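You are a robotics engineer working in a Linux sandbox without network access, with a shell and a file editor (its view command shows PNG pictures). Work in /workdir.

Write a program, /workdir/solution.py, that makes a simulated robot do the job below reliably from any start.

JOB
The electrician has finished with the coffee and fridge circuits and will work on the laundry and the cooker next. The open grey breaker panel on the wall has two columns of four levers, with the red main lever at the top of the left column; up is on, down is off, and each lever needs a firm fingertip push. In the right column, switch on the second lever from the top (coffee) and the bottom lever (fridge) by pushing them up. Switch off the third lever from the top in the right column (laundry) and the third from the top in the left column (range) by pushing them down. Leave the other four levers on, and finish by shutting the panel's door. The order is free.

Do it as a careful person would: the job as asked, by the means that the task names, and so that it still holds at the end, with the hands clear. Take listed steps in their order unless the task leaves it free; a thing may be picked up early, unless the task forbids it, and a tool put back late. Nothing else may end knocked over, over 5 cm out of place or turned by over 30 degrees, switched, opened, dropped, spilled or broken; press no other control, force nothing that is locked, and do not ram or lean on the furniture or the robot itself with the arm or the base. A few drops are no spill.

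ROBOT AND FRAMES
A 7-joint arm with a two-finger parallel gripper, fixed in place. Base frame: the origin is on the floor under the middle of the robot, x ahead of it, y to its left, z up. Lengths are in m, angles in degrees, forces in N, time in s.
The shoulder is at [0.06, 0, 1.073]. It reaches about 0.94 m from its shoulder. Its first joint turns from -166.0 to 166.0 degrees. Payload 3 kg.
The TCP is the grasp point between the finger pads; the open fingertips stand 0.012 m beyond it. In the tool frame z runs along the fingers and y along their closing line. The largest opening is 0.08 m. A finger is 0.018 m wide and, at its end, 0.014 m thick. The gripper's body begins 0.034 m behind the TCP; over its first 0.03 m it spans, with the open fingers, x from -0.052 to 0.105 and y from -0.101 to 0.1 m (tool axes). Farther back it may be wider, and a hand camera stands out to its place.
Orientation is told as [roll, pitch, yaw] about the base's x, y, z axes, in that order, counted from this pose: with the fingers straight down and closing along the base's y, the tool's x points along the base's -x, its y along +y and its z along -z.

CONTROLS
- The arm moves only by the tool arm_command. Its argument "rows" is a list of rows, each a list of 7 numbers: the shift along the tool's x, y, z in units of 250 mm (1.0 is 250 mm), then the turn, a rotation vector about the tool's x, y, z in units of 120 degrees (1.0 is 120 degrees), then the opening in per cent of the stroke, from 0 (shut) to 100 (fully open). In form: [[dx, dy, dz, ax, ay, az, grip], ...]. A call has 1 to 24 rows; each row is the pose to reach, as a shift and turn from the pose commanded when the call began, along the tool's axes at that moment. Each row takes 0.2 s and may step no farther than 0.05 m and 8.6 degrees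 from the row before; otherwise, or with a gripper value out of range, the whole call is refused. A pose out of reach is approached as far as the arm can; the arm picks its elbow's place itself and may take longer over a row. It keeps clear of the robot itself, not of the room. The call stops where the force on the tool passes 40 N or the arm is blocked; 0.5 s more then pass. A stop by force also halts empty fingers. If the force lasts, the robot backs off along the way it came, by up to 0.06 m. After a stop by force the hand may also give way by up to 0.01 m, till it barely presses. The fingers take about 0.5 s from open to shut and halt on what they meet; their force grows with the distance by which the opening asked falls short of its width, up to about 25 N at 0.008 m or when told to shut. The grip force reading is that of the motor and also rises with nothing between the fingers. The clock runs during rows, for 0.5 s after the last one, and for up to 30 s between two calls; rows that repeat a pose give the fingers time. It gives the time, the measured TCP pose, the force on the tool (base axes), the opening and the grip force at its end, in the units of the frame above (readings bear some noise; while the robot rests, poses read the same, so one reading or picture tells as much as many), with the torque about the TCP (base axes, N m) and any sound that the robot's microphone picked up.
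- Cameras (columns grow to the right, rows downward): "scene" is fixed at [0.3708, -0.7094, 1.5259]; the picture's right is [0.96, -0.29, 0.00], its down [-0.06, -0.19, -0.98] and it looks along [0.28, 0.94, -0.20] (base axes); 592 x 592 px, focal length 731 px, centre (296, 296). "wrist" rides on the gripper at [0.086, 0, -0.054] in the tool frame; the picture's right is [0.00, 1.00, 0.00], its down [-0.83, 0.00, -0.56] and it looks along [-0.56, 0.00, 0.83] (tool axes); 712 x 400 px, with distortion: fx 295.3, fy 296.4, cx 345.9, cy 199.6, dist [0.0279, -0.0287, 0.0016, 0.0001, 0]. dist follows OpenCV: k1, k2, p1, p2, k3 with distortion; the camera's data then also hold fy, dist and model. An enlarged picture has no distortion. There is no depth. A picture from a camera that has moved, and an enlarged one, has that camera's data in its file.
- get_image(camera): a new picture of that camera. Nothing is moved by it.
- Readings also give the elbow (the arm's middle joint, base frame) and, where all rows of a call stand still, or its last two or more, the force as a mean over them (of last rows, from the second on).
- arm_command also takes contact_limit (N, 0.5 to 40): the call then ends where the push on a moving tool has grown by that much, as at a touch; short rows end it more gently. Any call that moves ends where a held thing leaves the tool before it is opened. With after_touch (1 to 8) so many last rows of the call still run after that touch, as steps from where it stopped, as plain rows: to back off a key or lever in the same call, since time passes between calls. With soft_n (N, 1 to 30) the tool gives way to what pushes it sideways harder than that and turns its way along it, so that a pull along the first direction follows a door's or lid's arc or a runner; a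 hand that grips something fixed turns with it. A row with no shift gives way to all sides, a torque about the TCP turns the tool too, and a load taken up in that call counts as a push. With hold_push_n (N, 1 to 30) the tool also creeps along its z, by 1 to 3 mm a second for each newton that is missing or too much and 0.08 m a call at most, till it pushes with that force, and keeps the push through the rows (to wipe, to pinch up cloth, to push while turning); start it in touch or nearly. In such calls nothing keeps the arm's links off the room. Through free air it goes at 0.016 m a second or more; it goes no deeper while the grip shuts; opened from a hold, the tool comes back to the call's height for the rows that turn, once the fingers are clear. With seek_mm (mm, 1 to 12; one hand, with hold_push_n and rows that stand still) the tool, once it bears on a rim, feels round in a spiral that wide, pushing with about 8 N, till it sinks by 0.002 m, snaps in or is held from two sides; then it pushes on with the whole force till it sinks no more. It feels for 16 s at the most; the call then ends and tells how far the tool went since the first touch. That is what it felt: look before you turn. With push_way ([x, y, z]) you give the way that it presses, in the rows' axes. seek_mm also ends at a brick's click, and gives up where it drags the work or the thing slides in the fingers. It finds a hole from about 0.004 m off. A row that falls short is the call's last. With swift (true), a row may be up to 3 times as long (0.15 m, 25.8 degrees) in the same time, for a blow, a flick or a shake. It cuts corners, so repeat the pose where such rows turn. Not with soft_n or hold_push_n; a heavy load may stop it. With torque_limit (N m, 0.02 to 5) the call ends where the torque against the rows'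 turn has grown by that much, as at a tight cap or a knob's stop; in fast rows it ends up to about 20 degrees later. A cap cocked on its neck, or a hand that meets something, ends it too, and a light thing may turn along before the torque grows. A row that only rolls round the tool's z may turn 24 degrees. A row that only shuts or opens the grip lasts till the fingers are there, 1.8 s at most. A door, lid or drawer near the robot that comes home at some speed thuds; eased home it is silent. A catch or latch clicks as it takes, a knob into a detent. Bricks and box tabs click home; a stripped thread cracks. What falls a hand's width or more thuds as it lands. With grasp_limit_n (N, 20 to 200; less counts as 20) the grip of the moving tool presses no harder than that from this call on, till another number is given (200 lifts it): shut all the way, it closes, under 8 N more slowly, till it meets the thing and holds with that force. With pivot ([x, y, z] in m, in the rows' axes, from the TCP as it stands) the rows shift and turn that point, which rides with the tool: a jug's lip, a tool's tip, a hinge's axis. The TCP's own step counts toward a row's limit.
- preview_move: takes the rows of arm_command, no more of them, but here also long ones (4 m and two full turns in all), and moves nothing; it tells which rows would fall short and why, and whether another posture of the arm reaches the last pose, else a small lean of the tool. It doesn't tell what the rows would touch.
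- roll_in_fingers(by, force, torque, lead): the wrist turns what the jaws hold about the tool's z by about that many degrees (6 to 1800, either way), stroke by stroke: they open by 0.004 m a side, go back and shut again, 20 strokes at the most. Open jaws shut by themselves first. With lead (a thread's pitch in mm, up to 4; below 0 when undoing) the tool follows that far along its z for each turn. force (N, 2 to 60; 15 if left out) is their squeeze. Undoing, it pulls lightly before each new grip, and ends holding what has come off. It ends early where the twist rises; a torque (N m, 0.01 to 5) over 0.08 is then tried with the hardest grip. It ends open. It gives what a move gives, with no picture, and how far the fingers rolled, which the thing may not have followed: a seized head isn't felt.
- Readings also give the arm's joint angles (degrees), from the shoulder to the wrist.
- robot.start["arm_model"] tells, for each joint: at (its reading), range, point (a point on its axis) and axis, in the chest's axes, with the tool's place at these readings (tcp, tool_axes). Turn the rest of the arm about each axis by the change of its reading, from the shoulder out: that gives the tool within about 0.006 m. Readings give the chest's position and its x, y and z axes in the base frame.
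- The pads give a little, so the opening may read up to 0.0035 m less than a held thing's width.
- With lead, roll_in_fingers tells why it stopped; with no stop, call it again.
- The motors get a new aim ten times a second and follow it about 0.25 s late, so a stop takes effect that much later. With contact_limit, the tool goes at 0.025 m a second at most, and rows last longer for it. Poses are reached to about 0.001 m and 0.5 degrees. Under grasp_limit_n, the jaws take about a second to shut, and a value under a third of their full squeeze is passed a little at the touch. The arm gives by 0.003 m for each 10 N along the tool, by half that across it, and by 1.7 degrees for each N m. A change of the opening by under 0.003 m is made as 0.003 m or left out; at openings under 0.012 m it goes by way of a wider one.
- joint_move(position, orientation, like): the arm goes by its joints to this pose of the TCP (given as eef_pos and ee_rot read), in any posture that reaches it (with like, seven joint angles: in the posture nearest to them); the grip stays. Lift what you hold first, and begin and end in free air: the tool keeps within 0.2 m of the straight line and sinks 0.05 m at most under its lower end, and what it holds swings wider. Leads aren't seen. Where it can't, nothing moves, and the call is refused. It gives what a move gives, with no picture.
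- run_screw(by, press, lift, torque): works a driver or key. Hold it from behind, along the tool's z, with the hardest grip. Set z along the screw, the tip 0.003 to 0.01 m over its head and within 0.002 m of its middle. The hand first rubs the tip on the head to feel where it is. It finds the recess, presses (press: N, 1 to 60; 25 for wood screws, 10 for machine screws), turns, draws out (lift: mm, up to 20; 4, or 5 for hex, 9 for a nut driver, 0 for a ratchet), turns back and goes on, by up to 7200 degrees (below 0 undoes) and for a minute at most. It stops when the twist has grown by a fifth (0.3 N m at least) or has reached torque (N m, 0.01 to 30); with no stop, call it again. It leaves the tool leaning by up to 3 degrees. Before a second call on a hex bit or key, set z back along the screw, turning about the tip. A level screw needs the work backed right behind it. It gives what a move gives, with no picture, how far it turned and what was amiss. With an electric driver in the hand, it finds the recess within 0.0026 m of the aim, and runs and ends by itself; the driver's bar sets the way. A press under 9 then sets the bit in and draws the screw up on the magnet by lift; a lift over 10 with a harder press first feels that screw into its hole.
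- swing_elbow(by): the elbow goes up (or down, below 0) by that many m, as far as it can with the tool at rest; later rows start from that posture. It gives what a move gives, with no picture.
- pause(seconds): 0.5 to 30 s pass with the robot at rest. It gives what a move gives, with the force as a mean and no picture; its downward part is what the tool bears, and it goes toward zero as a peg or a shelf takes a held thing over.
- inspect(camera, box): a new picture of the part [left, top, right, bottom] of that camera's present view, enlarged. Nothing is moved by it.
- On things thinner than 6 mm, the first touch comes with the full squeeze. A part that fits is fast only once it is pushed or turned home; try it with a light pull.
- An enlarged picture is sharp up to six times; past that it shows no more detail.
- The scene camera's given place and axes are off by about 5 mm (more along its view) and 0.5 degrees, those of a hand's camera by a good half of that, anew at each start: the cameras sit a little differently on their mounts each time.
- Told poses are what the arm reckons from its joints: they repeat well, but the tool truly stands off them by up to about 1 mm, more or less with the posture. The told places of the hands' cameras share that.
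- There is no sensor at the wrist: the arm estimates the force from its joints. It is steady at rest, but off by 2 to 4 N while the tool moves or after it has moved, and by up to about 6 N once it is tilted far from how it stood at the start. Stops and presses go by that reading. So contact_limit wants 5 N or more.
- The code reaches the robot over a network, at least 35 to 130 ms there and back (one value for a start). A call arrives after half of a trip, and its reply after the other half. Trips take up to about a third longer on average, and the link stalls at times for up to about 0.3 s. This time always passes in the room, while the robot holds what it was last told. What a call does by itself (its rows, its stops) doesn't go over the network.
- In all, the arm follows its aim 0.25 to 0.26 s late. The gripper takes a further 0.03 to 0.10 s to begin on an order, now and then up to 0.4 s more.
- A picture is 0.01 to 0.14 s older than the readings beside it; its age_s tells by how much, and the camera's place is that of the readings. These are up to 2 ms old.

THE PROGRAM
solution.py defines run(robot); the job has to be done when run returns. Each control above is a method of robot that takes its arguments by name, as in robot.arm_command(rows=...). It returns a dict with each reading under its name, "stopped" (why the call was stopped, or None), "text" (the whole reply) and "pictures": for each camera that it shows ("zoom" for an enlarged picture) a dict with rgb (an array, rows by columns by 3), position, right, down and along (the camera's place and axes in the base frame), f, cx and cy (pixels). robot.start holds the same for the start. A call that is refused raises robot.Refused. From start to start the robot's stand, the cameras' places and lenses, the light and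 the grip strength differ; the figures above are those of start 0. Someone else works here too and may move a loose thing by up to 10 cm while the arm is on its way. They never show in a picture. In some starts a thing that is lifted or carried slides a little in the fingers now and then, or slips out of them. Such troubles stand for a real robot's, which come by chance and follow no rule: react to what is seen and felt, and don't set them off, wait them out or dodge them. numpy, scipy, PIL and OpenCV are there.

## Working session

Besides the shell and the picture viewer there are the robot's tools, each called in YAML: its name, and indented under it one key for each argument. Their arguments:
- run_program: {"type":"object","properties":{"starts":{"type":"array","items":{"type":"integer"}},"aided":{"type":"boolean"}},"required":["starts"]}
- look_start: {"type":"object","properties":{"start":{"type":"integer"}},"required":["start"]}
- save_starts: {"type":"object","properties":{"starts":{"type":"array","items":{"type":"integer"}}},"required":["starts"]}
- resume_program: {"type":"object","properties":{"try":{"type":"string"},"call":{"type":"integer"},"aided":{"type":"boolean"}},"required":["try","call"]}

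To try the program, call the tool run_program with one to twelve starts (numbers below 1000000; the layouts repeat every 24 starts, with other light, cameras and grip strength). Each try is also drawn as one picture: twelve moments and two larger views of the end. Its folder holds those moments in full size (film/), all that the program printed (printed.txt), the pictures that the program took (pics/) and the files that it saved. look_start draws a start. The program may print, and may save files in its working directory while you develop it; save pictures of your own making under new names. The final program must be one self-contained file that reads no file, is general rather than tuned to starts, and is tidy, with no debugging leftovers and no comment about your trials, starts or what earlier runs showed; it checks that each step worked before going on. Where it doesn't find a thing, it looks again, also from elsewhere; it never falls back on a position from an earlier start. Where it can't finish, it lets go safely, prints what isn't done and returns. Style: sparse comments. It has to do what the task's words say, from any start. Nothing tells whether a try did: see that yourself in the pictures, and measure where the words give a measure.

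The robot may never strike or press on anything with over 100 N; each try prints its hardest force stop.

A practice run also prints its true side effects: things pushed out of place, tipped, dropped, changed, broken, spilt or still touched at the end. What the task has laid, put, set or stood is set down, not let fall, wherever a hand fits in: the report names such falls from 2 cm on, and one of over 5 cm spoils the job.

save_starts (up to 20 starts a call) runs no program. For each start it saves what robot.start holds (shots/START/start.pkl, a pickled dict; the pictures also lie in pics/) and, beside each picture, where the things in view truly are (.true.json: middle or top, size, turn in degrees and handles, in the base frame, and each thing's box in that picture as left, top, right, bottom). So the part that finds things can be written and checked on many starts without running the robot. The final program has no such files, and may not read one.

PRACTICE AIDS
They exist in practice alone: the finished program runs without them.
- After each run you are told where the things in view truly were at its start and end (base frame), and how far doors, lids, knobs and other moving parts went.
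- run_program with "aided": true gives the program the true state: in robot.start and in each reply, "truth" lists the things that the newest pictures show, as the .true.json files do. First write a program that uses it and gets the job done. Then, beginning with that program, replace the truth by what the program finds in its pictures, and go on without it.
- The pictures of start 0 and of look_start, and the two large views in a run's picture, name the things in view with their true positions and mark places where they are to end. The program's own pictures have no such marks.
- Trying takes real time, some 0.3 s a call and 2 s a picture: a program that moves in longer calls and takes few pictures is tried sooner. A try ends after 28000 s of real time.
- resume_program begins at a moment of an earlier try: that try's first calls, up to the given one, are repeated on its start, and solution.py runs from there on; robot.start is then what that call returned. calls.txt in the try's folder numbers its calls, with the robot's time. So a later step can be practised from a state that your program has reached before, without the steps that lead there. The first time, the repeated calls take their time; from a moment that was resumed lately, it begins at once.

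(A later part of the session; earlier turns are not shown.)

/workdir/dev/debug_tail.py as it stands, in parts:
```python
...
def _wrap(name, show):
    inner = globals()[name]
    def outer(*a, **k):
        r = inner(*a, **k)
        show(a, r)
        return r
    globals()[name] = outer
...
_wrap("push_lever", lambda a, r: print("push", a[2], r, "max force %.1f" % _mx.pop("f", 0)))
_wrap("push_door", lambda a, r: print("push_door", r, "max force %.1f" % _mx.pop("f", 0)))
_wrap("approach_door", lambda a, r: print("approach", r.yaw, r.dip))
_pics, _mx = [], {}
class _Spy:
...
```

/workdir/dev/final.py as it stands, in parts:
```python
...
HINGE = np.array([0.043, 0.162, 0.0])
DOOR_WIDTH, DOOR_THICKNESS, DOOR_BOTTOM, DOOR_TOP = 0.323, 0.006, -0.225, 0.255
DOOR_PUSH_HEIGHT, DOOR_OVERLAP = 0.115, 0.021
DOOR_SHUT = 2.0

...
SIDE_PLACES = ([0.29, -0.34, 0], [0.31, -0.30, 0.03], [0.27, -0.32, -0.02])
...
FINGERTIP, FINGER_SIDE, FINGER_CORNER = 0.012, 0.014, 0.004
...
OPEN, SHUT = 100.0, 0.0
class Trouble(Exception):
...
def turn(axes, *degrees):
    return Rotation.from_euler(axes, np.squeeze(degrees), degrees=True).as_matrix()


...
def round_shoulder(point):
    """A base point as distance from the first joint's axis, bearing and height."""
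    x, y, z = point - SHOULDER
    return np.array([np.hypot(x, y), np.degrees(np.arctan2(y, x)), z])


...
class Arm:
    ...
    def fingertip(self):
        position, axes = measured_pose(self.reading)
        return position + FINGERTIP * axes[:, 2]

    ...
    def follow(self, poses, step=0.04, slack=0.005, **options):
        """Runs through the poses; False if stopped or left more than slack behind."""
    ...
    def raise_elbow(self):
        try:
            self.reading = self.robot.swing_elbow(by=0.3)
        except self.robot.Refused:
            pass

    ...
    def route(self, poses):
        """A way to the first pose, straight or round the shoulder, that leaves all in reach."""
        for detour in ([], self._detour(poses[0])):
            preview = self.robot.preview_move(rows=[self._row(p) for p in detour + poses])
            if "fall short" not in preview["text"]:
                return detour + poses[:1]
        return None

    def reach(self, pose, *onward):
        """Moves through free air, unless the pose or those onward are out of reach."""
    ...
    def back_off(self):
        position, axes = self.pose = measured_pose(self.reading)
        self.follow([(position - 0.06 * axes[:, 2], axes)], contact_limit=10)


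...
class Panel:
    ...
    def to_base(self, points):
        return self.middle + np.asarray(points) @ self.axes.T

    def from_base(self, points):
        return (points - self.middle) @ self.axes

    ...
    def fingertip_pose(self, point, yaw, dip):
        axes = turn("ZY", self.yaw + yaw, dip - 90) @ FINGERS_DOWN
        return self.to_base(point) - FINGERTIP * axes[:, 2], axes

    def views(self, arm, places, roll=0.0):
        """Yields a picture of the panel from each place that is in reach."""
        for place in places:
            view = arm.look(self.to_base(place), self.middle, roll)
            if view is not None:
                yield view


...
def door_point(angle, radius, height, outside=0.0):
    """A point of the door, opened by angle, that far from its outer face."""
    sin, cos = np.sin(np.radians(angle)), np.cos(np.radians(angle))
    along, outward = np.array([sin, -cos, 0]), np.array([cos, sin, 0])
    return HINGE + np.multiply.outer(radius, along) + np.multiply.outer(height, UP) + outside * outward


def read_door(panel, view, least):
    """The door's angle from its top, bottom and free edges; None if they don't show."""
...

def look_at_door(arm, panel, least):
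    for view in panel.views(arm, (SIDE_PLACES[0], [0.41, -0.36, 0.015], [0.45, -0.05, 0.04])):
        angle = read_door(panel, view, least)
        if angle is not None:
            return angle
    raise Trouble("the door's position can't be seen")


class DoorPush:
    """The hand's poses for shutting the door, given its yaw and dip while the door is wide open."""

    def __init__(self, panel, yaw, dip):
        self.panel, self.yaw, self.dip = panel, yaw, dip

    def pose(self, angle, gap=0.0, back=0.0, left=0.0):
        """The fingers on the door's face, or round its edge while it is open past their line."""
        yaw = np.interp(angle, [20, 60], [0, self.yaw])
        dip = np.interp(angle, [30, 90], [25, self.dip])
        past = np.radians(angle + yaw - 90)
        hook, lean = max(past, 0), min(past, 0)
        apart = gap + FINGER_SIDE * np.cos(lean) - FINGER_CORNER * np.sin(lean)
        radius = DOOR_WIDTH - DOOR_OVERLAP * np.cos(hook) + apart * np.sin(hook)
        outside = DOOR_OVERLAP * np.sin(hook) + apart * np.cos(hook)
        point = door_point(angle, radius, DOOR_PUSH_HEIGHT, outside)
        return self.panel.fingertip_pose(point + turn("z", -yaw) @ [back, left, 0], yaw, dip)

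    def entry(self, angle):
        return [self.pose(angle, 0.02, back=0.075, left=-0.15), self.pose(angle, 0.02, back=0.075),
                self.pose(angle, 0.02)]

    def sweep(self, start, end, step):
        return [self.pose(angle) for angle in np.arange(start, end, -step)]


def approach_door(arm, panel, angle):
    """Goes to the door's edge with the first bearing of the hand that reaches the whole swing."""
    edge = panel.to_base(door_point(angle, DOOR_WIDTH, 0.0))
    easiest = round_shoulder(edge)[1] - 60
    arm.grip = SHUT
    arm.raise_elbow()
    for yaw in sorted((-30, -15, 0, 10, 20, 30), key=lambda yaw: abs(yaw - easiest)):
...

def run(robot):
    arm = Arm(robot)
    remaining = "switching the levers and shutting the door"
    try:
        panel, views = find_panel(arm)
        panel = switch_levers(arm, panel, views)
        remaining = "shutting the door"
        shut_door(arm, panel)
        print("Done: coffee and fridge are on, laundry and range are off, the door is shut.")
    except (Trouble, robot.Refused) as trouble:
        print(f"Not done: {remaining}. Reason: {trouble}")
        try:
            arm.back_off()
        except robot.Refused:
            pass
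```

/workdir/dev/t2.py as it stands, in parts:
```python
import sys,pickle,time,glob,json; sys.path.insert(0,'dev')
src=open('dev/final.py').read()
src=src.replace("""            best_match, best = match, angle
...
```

View /workdir/runs/013_start38/film.png

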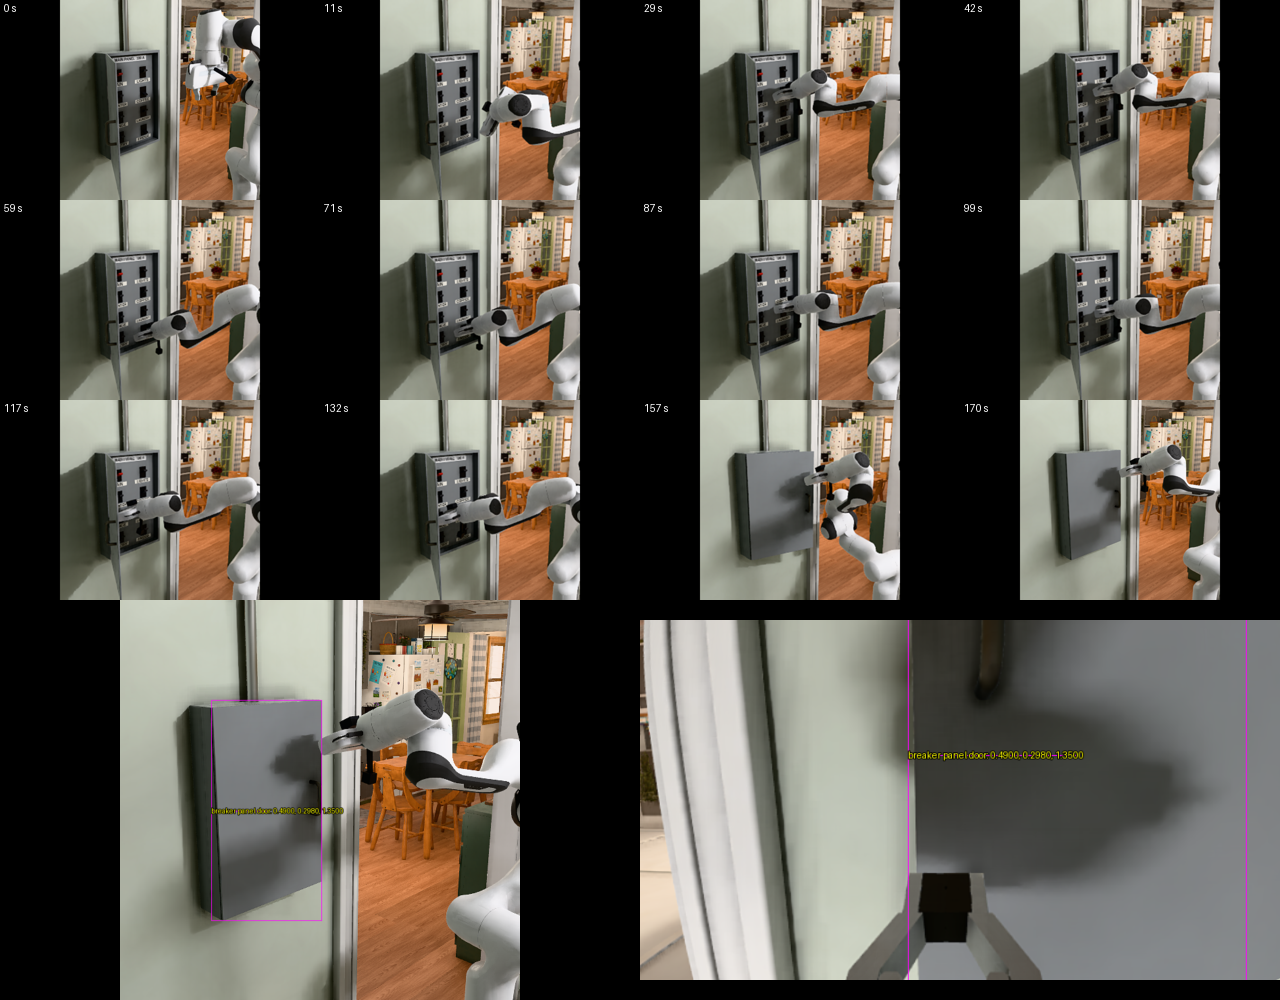

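```bash
cd /workdir && cp dev/final.py dev/final_v3.py && python3 - <<'E'
s=open('dev/final.py').read()
def sub(old,new):
    global s
    assert s.count(old)==1,(s.count(old),old)
    s=s.replace(old,new)
def between(start,end,new):
    global s
    i=s.index(start); j=s.index(end,i)
    s=s[:i]+new+s[j:]
sub('''DOOR_PUSH_HEIGHT, DOOR_OVERLAP = 0.115, 0.021
''','''BELOW_HANDLE, ABOVE_HANDLE, DOOR_OVERLAP = -0.135, 0.115, 0.021
''')
between('def look_at_door(','def run(robot):','''def look_at_door(arm, panel, least):
    for view in panel.views(arm, (SIDE_PLACES[0], [0.41, -0.36, 0.015], [0.45, -0.05, 0.04])):
        angle = read_door(panel, view, least)
        if angle is not None:
            return angle
    return None


class DoorPush:
    """The hand's poses for shutting the door; yaw and dip hold while the door is wide open."""

    def __init__(self, panel, height, yaw, dip):
        self.panel, self.height, self.yaw, self.dip = panel, height, yaw, dip

    def pose(self, angle, gap=0.0, back=0.0, left=0.0):
        """The fingers on the door's face, or round its edge while it is open past their line."""
        yaw = np.interp(angle, [20, 60], [0, self.yaw])
        dip = np.interp(angle, [30, 90], [25, self.dip])
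        past = np.radians(angle + yaw - 90)
        hook, lean = max(past, 0), min(past, 0)
        apart = gap + FINGER_SIDE * np.cos(lean) - FINGER_CORNER * np.sin(lean)
        radius = DOOR_WIDTH - DOOR_OVERLAP * np.cos(hook) + apart * np.sin(hook)
        outside = DOOR_OVERLAP * np.sin(hook) + apart * np.cos(hook)
        point = door_point(angle, radius, self.height, outside)
        return self.panel.fingertip_pose(point + turn("z", -yaw) @ [back, left, 0], yaw, dip)

    def entry(self, angle):
        return [self.pose(angle, 0.02, back=0.07, left=-0.15), self.pose(angle, 0.02, back=0.06),
                self.pose(angle, 0.02)]

    def sweep(self, start, end, step):
        return [self.pose(angle) for angle in np.arange(start, end, -step)]

    def whole(self, angle):
        return self.entry(angle) + self.sweep(angle, 0, 12) + [self.pose(0)]


def door_pushes(panel, angle):
    """Yields ways to hold the hand, beginning with the easiest for the arm."""
    easiest = round_shoulder(panel.to_base(door_point(angle, DOOR_WIDTH, 0.0)))[1] - 55
    for dip in (25, 10):
        for yaw in sorted((-30, -15, 0, 10, 20, 30), key=lambda yaw: abs(yaw - easiest)):
            for height in (BELOW_HANDLE, ABOVE_HANDLE):
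                yield DoorPush(panel, height, yaw, dip)


def push_door(arm, push, angle):
    """Swings the door to; True if its catch clicked or it was pressed home."""
    def from_hinge():
        return push.panel.from_base(arm.fingertip()) - HINGE

    arm.grip, arm.heard_click = SHUT, False
    if not arm.reach(*push.whole(angle)):
        return False
    swung = (arm.follow(push.entry(angle)[1:], step=0.02)
             and arm.follow(push.sweep(angle, 20, 3), step=0.02)
             and arm.follow(push.sweep(min(angle, 20), 4, 1.5), step=0.01))
    if not swung:
        out, left, _ = from_hinge()
        arm.back_off()
        arm.reach(push.entry(np.degrees(np.arctan2(out, -left)))[0])
        return False
    arm.follow([push.pose(0, 0.003)] * 3, step=0.002, contact_limit=12)
    home = arm.heard_click
    for limit in (8, 28):
        if not home:
            arm.follow([push.pose(0, -0.010)], step=0.0006, contact_limit=limit)
            home = arm.heard_click or from_hinge()[0] < FINGER_CORNER + 0.003
    arm.back_off()
    return home


def shut_door(arm, panel):
    angle = look_at_door(arm, panel, least=45)
    if angle is None:
        raise Trouble("the open door can't be seen")
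    pushes = door_pushes(panel, angle)
    for _ in range(5):
        arm.raise_elbow()
        push = next((push for push in pushes if arm.route(push.whole(angle))), None)
        if push is None:
            raise Trouble("the door is out of reach")
        home = push_door(arm, push, angle)
        angle = look_at_door(arm, panel, least=0)
        if home and (angle is None or angle <= DOOR_SHUT):
            return
        if angle is None:
            raise Trouble("the door didn't go home and can't be seen")
    raise Trouble(f"the door isn't home; it looks open by {angle:.0f} degrees")


''')
sub('''        self.follow([(position - 0.06 * axes[:, 2], axes)], contact_limit=10)''','''        self.follow([(position - 0.08 * axes[:, 2], axes)], contact_limit=15)''')
open('dev/final.py','w').write(s)
t=open('dev/debug_tail.py').read()
t=t.replace('''_wrap("approach_door", lambda a, r: print("approach", r.yaw, r.dip))\n''','')
t=t.replace('''print("push_door", r,''','''print("push_door", a[1].height, a[1].yaw, a[1].dip, r, a[0].reading["joint angles"],''')
open('dev/debug_tail.py','w').write(t)
E
cat dev/final.py dev/debug_tail.py > solution.py; python3 -c "import solution"
```

```text
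(no output)
```

run_program:
  starts: [14,38,62,30,25]

```text
start 14: the program ran to its end; ended at 161 s after 126 calls; force stops 0; side effects: none; picture: runs/017_start14/film.png
truly, at the start (base frame, m): coffee breaker middle [0.515, 0.225, 1.378], turned to -25.0 degrees (shut -25.0, open 25.0); fridge breaker middle [0.515, 0.225, 1.178], turned to -25.0 degrees (shut -25.0, open 25.0); laundry breaker middle [0.515, 0.225, 1.292], turned to 25.0 degrees (shut -25.0, open 25.0); range breaker middle [0.515, 0.375, 1.292], turned to 25.0 degrees (shut -25.0, open 25.0); breaker panel door middle [0.344, 0.542, 1.35], turned to 120.0 degrees (shut 0.0, open 120.0); lights breaker middle [0.515, 0.225, 1.492], turned to 25.0 degrees (shut -25.0, open 25.0); main breaker middle [0.515, 0.375, 1.492], turned to 25.0 degrees (shut -25.0, open 25.0); counter breaker middle [0.515, 0.375, 1.392], turned to 25.0 degrees (shut -25.0, open 25.0); pantry breaker middle [0.515, 0.375, 1.192], turned to 25.0 degrees (shut -25.0, open 25.0)
truly, at the end (base frame, m): breaker panel door middle [0.49, 0.298, 1.35], turned to -0.0 degrees (shut 0.0, open 120.0)
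truly, parts that move: coffee breaker turns from -25 (shut) to 25 (open) degrees: -25 at the start, -25 to 25 on the way, 25 at the end; fridge breaker turns from -25 (shut) to 25 (open) degrees: -25 at the start, -25 to 25 on the way, 25 at the end; laundry breaker turns from -25 (shut) to 25 (open) degrees: 25 at the start, -25 to 25 on the way, -25 at the end; range breaker turns from -25 (shut) to 25 (open) degrees: 25 at the start, -25 to 25 on the way, -25 at the end; breaker panel door turns from 0 (shut) to 120 (open) degrees: 120 at the start, -0 to 120 on the way, -0 at the end; lights breaker turns from -25 (shut) to 25 (open) degrees: 25 at the start, 25 to 25 on the way, 25 at the end; main breaker turns from -25 (shut) to 25 (open) degrees: 25 at the start, 25 to 25 on the way, 25 at the end; counter breaker turns from -25 (shut) to 25 (open) degrees: 25 at the start, 25 to 25 on the way, 25 at the end
fit 1 0.5282 0.2980 1.3335 -0.01 hits 0.77
fit 3 0.5285 0.3009 1.3335 0.24 hits 0.78
push ('right', 2) True max force 34.3
push ('right', 4) True max force 30.1
push ('right', 3) True max force 29.3
push ('left', 3) True max force 27.2
fit 4 0.5286 0.3011 1.3335 0.22 hits 0.77
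levers [22, 22, -26, 26, 27, 25, -26, 25]
door 119.75
   arm_command 155.0 [0.4686, 0.1607, 1.2029] ['heard: click']
push_door -0.135 20 25 True [27.9, -60.9, 0.9, 163.3, -60.0, 29.2, 69.9] max force 5.4
door 0.5
Done: coffee and fridge are on, laundry and range are off, the door is shut.

start 38: the program ran to its end; ended at 170 s after 126 calls; force stops 0; side effects: none; picture: runs/017_start38/film.png
truly, at the start (base frame, m): coffee breaker middle [0.516, 0.225, 1.378], turned to -25.0 degrees (shut -25.0, open 25.0); fridge breaker middle [0.516, 0.225, 1.178], turned to -25.0 degrees (shut -25.0, open 25.0); laundry breaker middle [0.516, 0.225, 1.292], turned to 25.0 degrees (shut -25.0, open 25.0); range breaker middle [0.516, 0.375, 1.292], turned to 25.0 degrees (shut -25.0, open 25.0); breaker panel door middle [0.344, 0.541, 1.35], turned to 120.0 degrees (shut 0.0, open 120.0); main breaker middle [0.516, 0.375, 1.492], turned to 25.0 degrees (shut -25.0, open 25.0); counter breaker middle [0.516, 0.375, 1.392], turned to 25.0 degrees (shut -25.0, open 25.0)
truly, at the end (base frame, m): breaker panel door middle [0.49, 0.298, 1.35], turned to -0.0 degrees (shut 0.0, open 120.0)
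truly, parts that move: coffee breaker turns from -25 (shut) to 25 (open) degrees: -25 at the start, -25 to 25 on the way, 25 at the end; fridge breaker turns from -25 (shut) to 25 (open) degrees: -25 at the start, -25 to 25 on the way, 25 at the end; laundry breaker turns from -25 (shut) to 25 (open) degrees: 25 at the start, -25 to 25 on the way, -25 at the end; range breaker turns from -25 (shut) to 25 (open) degrees: 25 at the start, -25 to 25 on the way, -25 at the end; breaker panel door turns from 0 (shut) to 120 (open) degrees: 120 at the start, -0 to 120 on the way, -0 at the end; main breaker turns from -25 (shut) to 25 (open) degrees: 25 at the start, 25 to 25 on the way, 25 at the end; counter breaker turns from -25 (shut) to 25 (open) degrees: 25 at the start, 25 to 25 on the way, 25 at the end; lights breaker turns from -25 (shut) to 25 (open) degrees: 25 at the start, 25 to 25 on the way, 25 at the end
fit 1 0.5306 0.2968 1.3318 0.01 hits 0.83
fit 3 0.5292 0.2992 1.3340 0.13 hits 0.83
push ('right', 2) True max force 31.6
push ('right', 4) True max force 30.3
push ('right', 3) True max force 28.7
push ('left', 3) True max force 29.8
fit 4 0.5294 0.2994 1.3342 0.10 hits 0.83
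levers [26, 21, -26, 25, 27, 25, -26, 25]
door 119.75
   arm_command 163.3 [0.469, 0.1598, 1.2046] ['heard: click']
push_door -0.135 20 25 True [27.6, -61.1, 1.0, 163.4, -58.8, 29.1, 68.7] max force 4.8
door 0.5
Done: coffee and fridge are on, laundry and range are off, the door is shut.

start 62: the program ran to its end; ended at 173 s after 135 calls; force stops 0; side effects: none; picture: runs/017_start62/film.png
truly, at the start (base frame, m): coffee breaker middle [0.516, 0.225, 1.378], turned to -25.0 degrees (shut -25.0, open 25.0); fridge breaker middle [0.516, 0.225, 1.178], turned to -25.0 degrees (shut -25.0, open 25.0); laundry breaker middle [0.516, 0.225, 1.292], turned to 25.0 degrees (shut -25.0, open 25.0); range breaker middle [0.516, 0.375, 1.292], turned to 25.0 degrees (shut -25.0, open 25.0); breaker panel door middle [0.344, 0.541, 1.35], turned to 120.0 degrees (shut 0.0, open 120.0); main breaker middle [0.516, 0.375, 1.492], turned to 25.0 degrees (shut -25.0, open 25.0); lights breaker middle [0.516, 0.225, 1.492], turned to 25.0 degrees (shut -25.0, open 25.0); counter breaker middle [0.516, 0.375, 1.392], turned to 25.0 degrees (shut -25.0, open 25.0)
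truly, at the end (base frame, m): breaker panel door middle [0.49, 0.298, 1.35], turned to -0.0 degrees (shut 0.0, open 120.0)
truly, parts that move: coffee breaker turns from -25 (shut) to 25 (open) degrees: -25 at the start, -25 to 25 on the way, 25 at the end; fridge breaker turns from -25 (shut) to 25 (open) degrees: -25 at the start, -25 to 25 on the way, 25 at the end; laundry breaker turns from -25 (shut) to 25 (open) degrees: 25 at the start, -25 to 25 on the way, -25 at the end; range breaker turns from -25 (shut) to 25 (open) degrees: 25 at the start, -25 to 25 on the way, -25 at the end; breaker panel door turns from 0 (shut) to 120 (open) degrees: 120 at the start, -0 to 120 on the way, -0 at the end; main breaker turns from -25 (shut) to 25 (open) degrees: 25 at the start, 25 to 25 on the way, 25 at the end; lights breaker turns from -25 (shut) to 25 (open) degrees: 25 at the start, 25 to 25 on the way, 25 at the end; counter breaker turns from -25 (shut) to 25 (open) degrees: 25 at the start, 25 to 25 on the way, 25 at the end
fit 1 0.5517 0.3076 1.3307 12.78 hits 0.28
fit 1 0.5340 0.3019 1.3322 0.56 hits 0.41
fit 1 0.5350 0.2989 1.3315 -0.08 hits 0.88
fit 3 0.5314 0.2990 1.3349 0.02 hits 0.88
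push ('right', 2) True max force 29.0
push ('right', 4) True max force 25.2
push ('right', 3) True max force 27.6
push ('left', 3) True max force 28.7
fit 4 0.5313 0.2990 1.3349 0.03 hits 0.81
levers [20, 21, -27, 26, 26, 25, -27, 25]
door 119.75
   arm_command 166.9 [0.4704, 0.1589, 1.2048] ['heard: click']
push_door -0.135 20 25 True [28.0, -60.8, 0.6, 163.1, -59.9, 29.7, 69.5] max force 3.1
door 0.5
Done: coffee and fridge are on, laundry and range are off, the door is shut.

start 30: the program ran to its end; ended at 163 s after 122 calls; force stops 0; side effects: none; picture: runs/017_start30/film.png
truly, at the start (base frame, m): coffee breaker middle [0.765, -0.075, 1.378], turned to -25.0 degrees (shut -25.0, open 25.0); fridge breaker middle [0.765, -0.075, 1.178], turned to -25.0 degrees (shut -25.0, open 25.0); laundry breaker middle [0.765, -0.075, 1.292], turned to 25.0 degrees (shut -25.0, open 25.0); range breaker middle [0.765, 0.075, 1.292], turned to 25.0 degrees (shut -25.0, open 25.0); breaker panel door middle [0.594, 0.242, 1.35], turned to 120.0 degrees (shut 0.0, open 120.0)
truly, at the end (base frame, m): breaker panel door middle [0.74, -0.002, 1.35], turned to -0.0 degrees (shut 0.0, open 120.0)
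truly, parts that move: coffee breaker turns from -25 (shut) to 25 (open) degrees: -25 at the start, -25 to 25 on the way, 25 at the end; fridge breaker turns from -25 (shut) to 25 (open) degrees: -25 at the start, -25 to 25 on the way, 25 at the end; laundry breaker turns from -25 (shut) to 25 (open) degrees: 25 at the start, -25 to 25 on the way, -25 at the end; range breaker turns from -25 (shut) to 25 (open) degrees: 25 at the start, -25 to 25 on the way, -25 at the end; breaker panel door turns from 0 (shut) to 120 (open) degrees: 120 at the start, -0 to 120 on the way, -0 at the end; counter breaker turns from -25 (shut) to 25 (open) degrees: 25 at the start, 25 to 25 on the way, 25 at the end; main breaker turns from -25 (shut) to 25 (open) degrees: 25 at the start, 25 to 25 on the way, 25 at the end; lights breaker turns from -25 (shut) to 25 (open) degrees: 25 at the start, 25 to 25 on the way, 25 at the end
fit 1 0.7769 -0.0017 1.3315 -0.19 hits 0.95
fit 3 0.7794 -0.0018 1.3325 -0.03 hits 0.92
push ('right', 2) True max force 27.2
push ('right', 4) True max force 27.3
push ('right', 3) True max force 32.9
push ('left', 3) True max force 29.1
fit 4 0.7791 -0.0015 1.3321 -0.00 hits 0.74
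levers [23, 21, -25, 23, 28, 18, -25, 24]
door 119.75
   arm_command 156.4 [0.7185, -0.141, 1.2023] ['heard: click']
push_door -0.135 -15 25 True [-102.2, 79.8, 112.6, 127.3, -106.0, 46.4, 42.0] max force 3.8
door 0.5
Done: coffee and fridge are on, laundry and range are off, the door is shut.

start 25: the program ran to its end; ended at 162 s after 137 calls; force stops 0; side effects: none; picture: runs/017_start25/film.png
truly, at the start (base frame, m): coffee breaker middle [0.765, 0.025, 1.378], turned to -25.0 degrees (shut -25.0, open 25.0); fridge breaker middle [0.765, 0.025, 1.178], turned to -25.0 degrees (shut -25.0, open 25.0); laundry breaker middle [0.765, 0.025, 1.292], turned to 25.0 degrees (shut -25.0, open 25.0); range breaker middle [0.765, 0.175, 1.292], turned to 25.0 degrees (shut -25.0, open 25.0); breaker panel door middle [0.594, 0.342, 1.35], turned to 120.0 degrees (shut 0.0, open 120.0); lights breaker middle [0.765, 0.025, 1.492], turned to 25.0 degrees (shut -25.0, open 25.0)
truly, at the end (base frame, m): breaker panel door middle [0.74, 0.098, 1.35], turned to -0.0 degrees (shut 0.0, open 120.0)
truly, parts that move: coffee breaker turns from -25 (shut) to 25 (open) degrees: -25 at the start, -25 to 25 on the way, 25 at the end; fridge breaker turns from -25 (shut) to 25 (open) degrees: -25 at the start, -25 to 25 on the way, 25 at the end; laundry breaker turns from -25 (shut) to 25 (open) degrees: 25 at the start, -25 to 25 on the way, -25 at the end; range breaker turns from -25 (shut) to 25 (open) degrees: 25 at the start, -25 to 25 on the way, -25 at the end; breaker panel door turns from 0 (shut) to 120 (open) degrees: 120 at the start, -0 to 120 on the way, -0 at the end; lights breaker turns from -25 (shut) to 25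 (open) degrees: 25 at the start, 25 to 25 on the way, 25 at the end; counter breaker turns from -25 (shut) to 25 (open) degrees: 25 at the start, 25 to 25 on the way, 25 at the end; main breaker turns from -25 (shut) to 25 (open) degrees: 25 at the start, 25 to 25 on the way, 25 at the end
fit 1 0.7815 0.0994 1.3348 -0.10 hits 0.96
fit 3 0.7790 0.1003 1.3343 -0.10 hits 0.92
push ('right', 2) True max force 23.4
push ('right', 4) True max force 28.6
push ('right', 3) True max force 28.6
push ('left', 3) True max force 29.1
fit 4 0.7786 0.1004 1.3341 -0.10 hits 0.79
levers [20, 21, -25, 23, 24, 21, -27, 24]
door 119.75
   arm_command 155.0 [0.7176, -0.0397, 1.2038] ['heard: click']
push_door -0.135 -15 25 True [-54.9, -10.8, 34.1, 121.0, -96.4, -22.0, 93.6] max force 3.8
   preview row 1 (row 1: joint 6 at its end (1 is at the shoulder); short by 0.174 m and 42.0 degrees; another po
   preview row 2, 3, 4 (row 2: joint 6 at its end (1 is at the shoulder); short by 0.033 m and 8.0 degrees; anoth
   preview row 1 (row 1: joint 6 at its end (1 is at the shoulder); short by 0.174 m and 42.0 degrees; another po
   preview row 2, 3, 4 (row 2: joint 6 at its end (1 is at the shoulder); short by 0.033 m and 8.0 degrees; anoth
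   preview row 1 (row 1: joint 6, 7 at its end (1 is at the shoulder); short by 0.213 m and 30.0 degrees; another
   preview row 2, 3, 4 (row 2: joint 6, 7 at its end (1 is at the shoulder); short by 0.017 m and 2.0 degrees; an
   preview row 1 (row 1: joint 6, 7 at its end (1 is at the shoulder); short by 0.213 m and 30.0 degrees; another
   preview row 2, 3, 4 (row 2: joint 6, 7 at its end (1 is at the shoulder); short by 0.017 m and 2.0 degrees; an
   preview row 1 (row 1: joint 6, 7 at its end (1 is at the shoulder); short by 0.229 m and 12.0 degrees; another
   preview row 2, 3, 4 (row 2: joint 6, 7 at its end (1 is at the shoulder); short by 0.033 m and 2.0 degrees; an
   preview row 1 (row 1: joint 6, 7 at its end (1 is at the shoulder); short by 0.229 m and 12.0 degrees; another
   preview row 2, 3, 4 (row 2: joint 6, 7 at its end (1 is at the shoulder); short by 0.033 m and 2.0 degrees; an
Done: coffee and fridge are on, laundry and range are off, the door is shut.
```

```bash
cd /workdir && python3 - <<'E'
s=open('dev/final.py').read()
def between(start,end,new):
    global s
    i=s.index(start); j=s.index(end,i)
    s=s[:i]+new+s[j:]
between('def door_pushes(','def push_door(','''def door_pushes(panel, angle):
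    """Yields ways to hold the hand, beginning with the easiest for the arm."""
    bearing = round_shoulder(panel.to_base(door_point(angle, DOOR_WIDTH, 0.0)))[1]
    heights = (BELOW_HANDLE, ABOVE_HANDLE) if bearing > 60 else (ABOVE_HANDLE, BELOW_HANDLE)
    for dip in (25, 10):
        for yaw in sorted((-30, -15, 0, 10, 20, 30), key=lambda yaw: abs(yaw - bearing + 58)):
            for height in heights:
                yield DoorPush(panel, height, yaw, dip)


''')
open('dev/final.py','w').write(s)
E
cat > dev/fault_tail.py <<'E'

# fault injection: first sweep is cut short, clicks are not heard, first push of each 'up' lever misses
_state = {"cut": True, "miss": True}
_follow = Arm.follow
def _f(self, poses, **k):
    if _state["cut"] and k.get("step") == 0.02 and len(poses) > 20:
        _state["cut"] = False
        _follow(self, poses[:_state["n"]], **k)
        print("   cut at", self.reading["eef_pos"])
        return False
    r = _follow(self, poses, **k)
    self.heard_click = False
    return r
Arm.follow = _f
_pl = push_lever
def push_lever(arm, panel, lever, way, deeper):
    if deeper == 0 and lever in (("right", 2), ("left", 3)):
        return _pl(arm, panel, lever, way, -0.022)
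    return _pl(arm, panel, lever, way, deeper)
_run2 = run
def run(robot):
    _state["n"] = 4 + int(abs(robot.start["eef_pos"][1]) * 1e4) % 26
    print("cut after", _state["n"])
    _run2(robot)
E
cat dev/final.py dev/debug_tail.py dev/fault_tail.py > solution.py; python3 -c "import solution"
```

```text
(no output)
```

run_program:
  starts: [14,62,6,7]

```text
start 14: the program ran to its end; ended at 243 s after 193 calls; force stops 0; side effects: none; picture: runs/018_start14/film.png
truly, at the start (base frame, m): coffee breaker middle [0.515, 0.225, 1.378], turned to -25.0 degrees (shut -25.0, open 25.0); fridge breaker middle [0.515, 0.225, 1.178], turned to -25.0 degrees (shut -25.0, open 25.0); laundry breaker middle [0.515, 0.225, 1.292], turned to 25.0 degrees (shut -25.0, open 25.0); range breaker middle [0.515, 0.375, 1.292], turned to 25.0 degrees (shut -25.0, open 25.0); breaker panel door middle [0.344, 0.542, 1.35], turned to 120.0 degrees (shut 0.0, open 120.0); lights breaker middle [0.515, 0.225, 1.492], turned to 25.0 degrees (shut -25.0, open 25.0); main breaker middle [0.515, 0.375, 1.492], turned to 25.0 degrees (shut -25.0, open 25.0); counter breaker middle [0.515, 0.375, 1.392], turned to 25.0 degrees (shut -25.0, open 25.0); pantry breaker middle [0.515, 0.375, 1.192], turned to 25.0 degrees (shut -25.0, open 25.0)
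truly, at the end (base frame, m): breaker panel door middle [0.49, 0.298, 1.35], turned to -0.0 degrees (shut 0.0, open 120.0)
truly, parts that move: coffee breaker turns from -25 (shut) to 25 (open) degrees: -25 at the start, -25 to 25 on the way, 25 at the end; fridge breaker turns from -25 (shut) to 25 (open) degrees: -25 at the start, -25 to 25 on the way, 25 at the end; laundry breaker turns from -25 (shut) to 25 (open) degrees: 25 at the start, -25 to 25 on the way, -25 at the end; range breaker turns from -25 (shut) to 25 (open) degrees: 25 at the start, -25 to 25 on the way, -25 at the end; breaker panel door turns from 0 (shut) to 120 (open) degrees: 120 at the start, -0 to 120 on the way, -0 at the end; lights breaker turns from -25 (shut) to 25 (open) degrees: 25 at the start, 25 to 25 on the way, 25 at the end; main breaker turns from -25 (shut) to 25 (open) degrees: 25 at the start, 25 to 25 on the way, 25 at the end; counter breaker turns from -25 (shut) to 25 (open) degrees: 25 at the start, 25 to 25 on the way, 25 at the end
cut after 14
fit 1 0.5281 0.2979 1.3334 0.00 hits 0.76
fit 3 0.5285 0.3010 1.3333 0.28 hits 0.77
push ('right', 2) False max force 5.4
push ('right', 4) True max force 30.8
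push ('right', 3) True max force 27.7
push ('left', 3) False max force 5.8
fit 4 0.5282 0.3011 1.3330 0.19 hits 0.77
levers [27, 23, 24, 26, 27, -26, -27, 24]
push ('right', 2) True max force 32.8
push ('left', 3) True max force 30.2
fit 4 0.5292 0.3014 1.3337 0.22 hits 0.74
levers [27, 23, -26, 25, 29, 25, -25, 25]
door 119.5
   cut at [0.1735, 0.4253, 1.2033]
push_door -0.135 20 25 False [68.1, -69.3, 26.2, 165.2, -39.7, 54.7, 80.9] max force 5.5
door 75.5
   preview row 1, 2, 3, 4, 5, 6, 7 (row 1: the arm would meet the robot's body; short by 0.067 m and 7.0 degrees;
   preview row 4, 5, 6, 7, 8, 9 (row 4: the arm would meet the robot's body; short by 0.045 m and 3.0 degrees; an
   preview row 1, 2 (row 1: joint 2 at its end (1 is at the shoulder); short by 0.21 m and 26.0 degrees; another 
   preview row 1, 2 (row 1: joint 2 at its end (1 is at the shoulder); short by 0.21 m and 26.0 degrees; another 
   arm_command 233.5 [0.4676, 0.1609, 1.2051] ['heard: click']
   arm_command 236.6 [0.4718, 0.1609, 1.2053] ['stopped in row 13: the force on the tool changed by as much as was asked; the commanded po']
push_door -0.135 10 25 True [40.5, -60.4, -7.2, 161.3, -69.8, 38.7, 75.6] max force 4.3
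door 0.5
Done: coffee and fridge are on, laundry and range are off, the door is shut.

start 62: the program ran to its end; ended at 215 s after 173 calls; force stops 1, the hardest at 145 N; side effects: none; picture: runs/018_start62/film.png
truly, at the start (base frame, m): coffee breaker middle [0.516, 0.225, 1.378], turned to -25.0 degrees (shut -25.0, open 25.0); fridge breaker middle [0.516, 0.225, 1.178], turned to -25.0 degrees (shut -25.0, open 25.0); laundry breaker middle [0.516, 0.225, 1.292], turned to 25.0 degrees (shut -25.0, open 25.0); range breaker middle [0.516, 0.375, 1.292], turned to 25.0 degrees (shut -25.0, open 25.0); breaker panel door middle [0.344, 0.541, 1.35], turned to 120.0 degrees (shut 0.0, open 120.0); main breaker middle [0.516, 0.375, 1.492], turned to 25.0 degrees (shut -25.0, open 25.0); lights breaker middle [0.516, 0.225, 1.492], turned to 25.0 degrees (shut -25.0, open 25.0); counter breaker middle [0.516, 0.375, 1.392], turned to 25.0 degrees (shut -25.0, open 25.0)
truly, at the end (base frame, m): coffee breaker middle [0.516, 0.225, 1.392], turned to 25.0 degrees (shut -25.0, open 25.0); fridge breaker middle [0.516, 0.225, 1.192], turned to 25.0 degrees (shut -25.0, open 25.0); laundry breaker middle [0.516, 0.225, 1.278], turned to -25.0 degrees (shut -25.0, open 25.0); breaker panel door middle [0.37, 0.347, 1.35], turned to 46.4 degrees (shut 0.0, open 120.0); lights breaker middle [0.516, 0.225, 1.492], turned to 25.0 degrees (shut -25.0, open 25.0)
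truly, parts that move: coffee breaker turns from -25 (shut) to 25 (open) degrees: -25 at the start, -25 to 25 on the way, 25 at the end; fridge breaker turns from -25 (shut) to 25 (open) degrees: -25 at the start, -25 to 25 on the way, 25 at the end; laundry breaker turns from -25 (shut) to 25 (open) degrees: 25 at the start, -25 to 25 on the way, -25 at the end; range breaker turns from -25 (shut) to 25 (open) degrees: 25 at the start, -25 to 25 on the way, -25 at the end; breaker panel door turns from 0 (shut) to 120 (open) degrees: 120 at the start, 46.4 to 120 on the way, 46.4 at the end; main breaker turns from -25 (shut) to 25 (open) degrees: 25 at the start, 25 to 25 on the way, 25 at the end; lights breaker turns from -25 (shut) to 25 (open) degrees: 25 at the start, 25 to 25 on the way, 25 at the end; counter breaker turns from -25 (shut) to 25 (open) degrees: 25 at the start, 25 to 25 on the way, 25 at the end
cut after 24
fit 1 0.5344 0.3009 1.3330 -0.00 hits 0.80
fit 3 0.5324 0.2997 1.3362 -0.06 hits 0.81
push ('right', 2) False max force 2.6
push ('right', 4) True max force 31.0
push ('right', 3) True max force 28.3
push ('left', 3) False max force 2.1
fit 4 0.5317 0.2996 1.3357 -0.10 hits 0.81
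levers [21, 22, 24, 26, 27, -24, -26, 25]
push ('right', 2) True max force 26.5
push ('left', 3) True max force 32.6
fit 4 0.5319 0.2995 1.3358 -0.10 hits 0.80
levers [22, 23, -28, 26, 27, 25, -25, 25]
door 119.75
   cut at [0.2358, 0.2792, 1.2045]
push_door -0.135 20 25 False [140.0, -98.9, 3.1, 172.7, -67.2, 127.0, 88.2] max force 2.5
   preview row 1 (row 1: joint 1, 2 at its end (1 is at the shoulder); short by 0.22 m and 32.0 degrees; another 
   arm_command 211.1 [0.2754, 0.2354, 1.2061] ['stopped in row 6: the force on the tool passed its limit at 145 N (the readings are from a']
Not done: shutting the door. Reason: the arm was stopped on its way (stopped in row 6: the force on the tool passed its limit at 145 N (the readings are from after the stop); the commanded pose is now the measured one)

start 6: the program ran to its end; ended at 254 s after 194 calls; force stops 0; side effects: none; picture: runs/018_start6/film.png
truly, at the start (base frame, m): coffee breaker middle [0.765, -0.075, 1.378], turned to -25.0 degrees (shut -25.0, open 25.0); fridge breaker middle [0.765, -0.075, 1.178], turned to -25.0 degrees (shut -25.0, open 25.0); laundry breaker middle [0.765, -0.075, 1.292], turned to 25.0 degrees (shut -25.0, open 25.0); range breaker middle [0.765, 0.075, 1.292], turned to 25.0 degrees (shut -25.0, open 25.0); breaker panel door middle [0.594, 0.242, 1.35], turned to 120.0 degrees (shut 0.0, open 120.0)
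truly, at the end (base frame, m): breaker panel door middle [0.74, -0.002, 1.35], turned to -0.0 degrees (shut 0.0, open 120.0)
truly, parts that move: coffee breaker turns from -25 (shut) to 25 (open) degrees: -25 at the start, -25 to 25 on the way, 25 at the end; fridge breaker turns from -25 (shut) to 25 (open) degrees: -25 at the start, -25 to 25 on the way, 25 at the end; laundry breaker turns from -25 (shut) to 25 (open) degrees: 25 at the start, -25 to 25 on the way, -25 at the end; range breaker turns from -25 (shut) to 25 (open) degrees: 25 at the start, -25 to 25 on the way, -25 at the end; breaker panel door turns from 0 (shut) to 120 (open) degrees: 120 at the start, -0 to 120 on the way, -0 at the end; counter breaker turns from -25 (shut) to 25 (open) degrees: 25 at the start, 25 to 25 on the way, 25 at the end; main breaker turns from -25 (shut) to 25 (open) degrees: 25 at the start, 25 to 25 on the way, 25 at the end; lights breaker turns from -25 (shut) to 25 (open) degrees: 25 at the start, 25 to 25 on the way, 25 at the end
cut after 5
fit 1 0.7829 -0.0010 1.3322 0.15 hits 0.96
fit 3 0.7812 -0.0005 1.3339 0.03 hits 0.95
push ('right', 2) False max force 8.1
push ('right', 4) True max force 23.3
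push ('right', 3) True max force 32.2
push ('left', 3) False max force 10.3
fit 4 0.7812 -0.0005 1.3340 0.04 hits 0.89
levers [21, 25, 24, 25, 24, -24, -23, 25]
push ('right', 2) True max force 26.3
push ('left', 3) True max force 30.9
fit 4 0.7812 -0.0005 1.3339 0.03 hits 0.87
levers [21, 21, -23, 25, 24, 19, -23, 25]
door 120.0
   cut at [0.4468, 0.2742, 1.4516]
push_door 0.115 -15 25 False [8.8, -58.1, 21.8, 128.6, -25.4, 58.1, 47.9] max force 10.1
door 106.0
   arm_command 242.5 [0.719, -0.1405, 1.2043] ['heard: click']
   arm_command 245.1 [0.7222, -0.1406, 1.2046] ['stopped in row 10: the force on the tool changed by as much as was asked; the commanded po']
push_door -0.135 -15 25 True [106.6, 1.5, -136.6, 112.0, -103.8, -28.2, 92.5] max force 8.2
   preview row 1 (row 1: joint 6, 7 at its end (1 is at the shoulder); short by 0.17 m and 40.0 degrees; another 
   preview row 2, 3, 4 (row 2: joint 6, 7 at its end (1 is at the shoulder); short by 0.029 m and 7.0 degrees; an
   preview row 1 (row 1: joint 6, 7 at its end (1 is at the shoulder); short by 0.17 m and 40.0 degrees; another 
   preview row 2, 3, 4 (row 2: joint 6, 7 at its end (1 is at the shoulder); short by 0.029 m and 7.0 degrees; an
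   preview row 1 (row 1: joint 3, 6 at its end (1 is at the shoulder); short by 0.28 m and 39.0 degrees; another 
   preview row 2, 3, 4 (row 2: joint 6, 7 at its end (1 is at the shoulder); short by 0.043 m and 6.0 degrees; an
   preview row 1 (row 1: joint 3, 6 at its end (1 is at the shoulder); short by 0.28 m and 39.0 degrees; another 
   preview row 2, 3, 4 (row 2: joint 6, 7 at its end (1 is at the shoulder); short by 0.043 m and 6.0 degrees; an
   preview row 1 (row 1: joint 3, 6 at its end (1 is at the shoulder); short by 0.243 m and 12.0 degrees; another
   preview row 2, 3, 4 (row 2: joint 3, 6 at its end (1 is at the shoulder); short by 0.04 m and 2.0 degrees; ano
   preview row 1 (row 1: joint 3, 6 at its end (1 is at the shoulder); short by 0.243 m and 12.0 degrees; another
   preview row 2, 3, 4 (row 2: joint 3, 6 at its end (1 is at the shoulder); short by 0.04 m and 2.0 degrees; ano
Done: coffee and fridge are on, laundry and range are off, the door is shut.

start 7: the program ran to its end; ended at 242 s after 199 calls; force stops 0; side effects: none; picture: runs/018_start7/film.png
truly, at the start (base frame, m): coffee breaker middle [0.765, 0.025, 1.378], turned to -25.0 degrees (shut -25.0, open 25.0); fridge breaker middle [0.765, 0.025, 1.178], turned to -25.0 degrees (shut -25.0, open 25.0); laundry breaker middle [0.765, 0.025, 1.292], turned to 25.0 degrees (shut -25.0, open 25.0); range breaker middle [0.765, 0.175, 1.292], turned to 25.0 degrees (shut -25.0, open 25.0); breaker panel door middle [0.594, 0.342, 1.35], turned to 120.0 degrees (shut 0.0, open 120.0)
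truly, at the end (base frame, m): breaker panel door middle [0.74, 0.098, 1.35], turned to -0.0 degrees (shut 0.0, open 120.0)
truly, parts that move: coffee breaker turns from -25 (shut) to 25 (open) degrees: -25 at the start, -25 to 25 on the way, 25 at the end; fridge breaker turns from -25 (shut) to 25 (open) degrees: -25 at the start, -25 to 25 on the way, 25 at the end; laundry breaker turns from -25 (shut) to 25 (open) degrees: 25 at the start, -25 to 25 on the way, -25 at the end; range breaker turns from -25 (shut) to 25 (open) degrees: 25 at the start, -25 to 25 on the way, -25 at the end; breaker panel door turns from 0 (shut) to 120 (open) degrees: 120 at the start, -0 to 120 on the way, -0 at the end; lights breaker turns from -25 (shut) to 25 (open) degrees: 25 at the start, 25 to 25 on the way, 25 at the end; counter breaker turns from -25 (shut) to 25 (open) degrees: 25 at the start, 25 to 25 on the way, 25 at the end; main breaker turns from -25 (shut) to 25 (open) degrees: 25 at the start, 25 to 25 on the way, 25 at the end
cut after 14
fit 1 0.7779 0.1029 1.3364 0.11 hits 0.90
fit 3 0.7803 0.1009 1.3353 0.02 hits 0.89
push ('right', 2) False max force 4.3
push ('right', 4) True max force 31.1
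push ('right', 3) True max force 24.2
push ('left', 3) False max force 2.9
fit 4 0.7803 0.1010 1.3353 0.05 hits 0.82
levers [21, 21, 22, 24, 25, -25, -27, 25]
push ('right', 2) True max force 30.7
push ('left', 3) True max force 19.0
fit 4 0.7803 0.1010 1.3353 0.03 hits 0.82
levers [21, 21, -25, 24, 27, 23, -27, 24]
door 119.25
   cut at [0.427, 0.2278, 1.4556]
push_door 0.115 -15 25 False [12.1, -65.8, 16.9, 133.0, -25.9, 60.3, 44.0] max force 3.2
door 77.5
   arm_command 231.9 [0.7189, -0.0382, 1.2046] ['heard: click']
   arm_command 234.5 [0.722, -0.0381, 1.2049] ['stopped in row 10: the force on the tool changed by as much as was asked; the commanded po']
push_door -0.135 -15 25 True [96.6, 17.0, -121.8, 119.6, -91.2, -29.6, 94.2] max force 2.9
   preview row 1 (row 1: joint 3, 6 at its end (1 is at the shoulder); short by 0.175 m and 42.0 degrees; another
   preview row 2, 3, 4 (row 2: joint 3, 6 at its end (1 is at the shoulder); short by 0.033 m and 8.0 degrees; an
   preview row 1 (row 1: joint 3, 6 at its end (1 is at the shoulder); short by 0.175 m and 42.0 degrees; another
   preview row 2, 3, 4 (row 2: joint 3, 6 at its end (1 is at the shoulder); short by 0.033 m and 8.0 degrees; an
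   preview row 1 (row 1: joint 3, 6 at its end (1 is at the shoulder); short by 0.25 m and 36.0 degrees; another 
   preview row 2, 3, 4 (row 2: joint 3, 6 at its end (1 is at the shoulder); short by 0.053 m and 7.0 degrees; an
   preview row 1 (row 1: joint 3, 6 at its end (1 is at the shoulder); short by 0.25 m and 36.0 degrees; another 
   preview row 2, 3, 4 (row 2: joint 3, 6 at its end (1 is at the shoulder); short by 0.053 m and 7.0 degrees; an
   preview row 1 (row 1: joint 6, 7 at its end (1 is at the shoulder); short by 0.231 m and 12.0 degrees; another
   preview row 2, 3, 4 (row 2: joint 6, 7 at its end (1 is at the shoulder); short by 0.034 m and 2.0 degrees; an
   preview row 1 (row 1: joint 6, 7 at its end (1 is at the shoulder); short by 0.231 m and 12.0 degrees; another
   preview row 2, 3, 4 (row 2: joint 6, 7 at its end (1 is at the shoulder); short by 0.034 m and 2.0 degrees; an
Done: coffee and fridge are on, laundry and range are off, the door is shut.
```

```bash
cd /workdir && tail -n 9 runs/018_start62/trace.txt | sed 's/, /,/g' | cut -c1-200; cat > dev/margins.py <<'E'
import re,sys,glob,ast,numpy as np
RG=np.array([[-164.0, 164.0], [-99.0, 99.0], [-164.0, 164.0], [6.0, 174.0], [-164.0, 164.0], [-33.0, 179.0], [-209.0, 119.0]])
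for d in sys.argv[1:]:
    Q=[];T=[];E=[]
    for l in open(d+'/trace.txt'):
        if l.startswith('preview'): continue
        a=re.findall(r'\[[^\]]*\]',l)
        Q.append(ast.literal_eval(a[2]));T.append(float(l.split()[1]));E.append(ast.literal_eval(a[3]))
    Q=np.array(Q);m=np.minimum(Q-RG[:,0],RG[:,1]-Q);E=np.array(E)
    print(d,'margins',m.min(0).round(0).astype(int),'at',[int(T[i]) for i in m.argmin(0)],'elbow x max %.2f z min %.2f'%(E[:,0].max(),E[:,2].min()))
E
python3 dev/margins.py runs/006_* runs/013_* runs/017_*
```

```text
arm_command 197.5 [0.2079,0.6579,1.2045] [-1.3,1.5,-0.7] [-25.9,-24.7,103.1,105.2,-47.8,46.2,93.0] [-0.039,0.1372,1.3521] []
arm_command 202.9 [0.2358,0.2792,1.2045] [-0.9,0.2,0.3] [51.6,-69.7,20.4,168.1,-43.0,41.7,75.0] [-0.1299,-0.1941,1.2551] []
arm_command 206.7 [0.1655,0.2602,1.2385] [0.3,0.2,0.6] [61.7,-77.7,26.3,164.2,-33.1,58.3,70.8] [-0.1108,-0.2409,1.2119] []
preview_move every row is in reach
arm_command 209.2 [0.1919,0.1431,1.2063] [1.4,-0.1,-1.4] [140.0,-98.9,3.1,172.7,-67.2,127.0,88.2] [0.3059,-0.212,1.106] []
preview_move would fall short: row 1 (row 1: joint 1,2 at its end (1 is at the shoulder); short by 0.22 m and 32.0 degrees; another posture of the arm reaches the last pose)
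preview_move every row is in reach
arm_command 211.1 [0.2754,0.2354,1.2061] [-3.1,-2.2,1.7] [122.7,-88.4,-25.2,168.7,-92.1,103.9,86.5] [0.2591,-0.2451,1.156] ['stops so far: 1,the hardest at 145 N','stopped in row 6: the force on the t
arm_command 214.9 [0.2066,0.2159,1.2396] [-1.1,0.5,-0.5] [127.8,-81.9,-9.1,164.2,-75.1,110.5,90.6] [0.2549,-0.2299,1.198] ['stops so far: 1,the hardest at 145 N']
runs/006_start12 margins [59  6 67 32 64 17 89] at [88, 129, 88, 6, 117, 40, 133] elbow x max 0.20 z min 1.13
runs/006_start13 margins [72  8 93 35 61 21 14] at [164, 141, 164, 2, 43, 127, 43] elbow x max 0.19 z min 1.14
runs/006_start14 margins [ 15   0 119  17  86  37  21] at [141, 132, 12, 46, 125, 141, 49] elbow x max 0.28 z min 1.11
runs/006_start15 margins [92 32 62 35 61 22 14] at [142, 135, 141, 2, 39, 123, 39] elbow x max 0.19 z min 1.27
runs/006_start16 margins [36  7 46 36 52 20  8] at [122, 140, 122, 2, 41, 122, 41] elbow x max 0.19 z min 1.14
runs/006_start17 margins [73  7 93 35 61 22 15] at [153, 131, 153, 2, 39, 117, 39] elbow x max 0.19 z min 1.14
runs/006_start18 margins [35  7 44 35 50 20  6] at [124, 142, 124, 3, 41, 124, 41] elbow x max 0.19 z min 1.14
runs/006_start4 margins [72  8 93 36 60 21 13] at [160, 138, 160, 4, 41, 122, 41] elbow x max 0.19 z min 1.14
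runs/013_start1 margins [104  38  77  36  60  22  13] at [159, 2, 140, 2, 41, 126, 41] elbow x max 0.19 z min 1.29
runs/013_start14 margins [102   6 111  17  88  44  21] at [128, 128, 139, 44, 122, 122, 47] elbow x max -0.01 z min 1.13
runs/013_start3 margins [41  8 14 32 38 21 -1] at [143, 143, 143, 7, 44, 128, 44] elbow x max 0.19 z min 1.14
runs/013_start38 margins [43  6  0 17 28 25 21] at [166, 136, 154, 49, 157, 157, 52] elbow x max 0.36 z min 1.13
runs/017_start14 margins [102   6  60   5  85  44  22] at [128, 128, 140, 148, 155, 122, 48] elbow x max -0.01 z min 1.13
runs/017_start25 margins [109  38  78  14  61  11  14] at [158, 2, 140, 145, 41, 148, 41] elbow x max 0.19 z min 1.30
runs/017_start30 margins [49 16  0 12 52 16 10] at [147, 147, 138, 147, 156, 43, 141] elbow x max 0.20 z min 1.15
runs/017_start38 margins [77  6 61  5 87 43 21] at [6, 136, 148, 156, 163, 128, 51] elbow x max 0.07 z min 1.13
runs/017_start62 margins [76  7 60  6 86 44 22] at [14, 139, 152, 157, 166, 130, 60] elbow x max 0.07 z min 1.14
```

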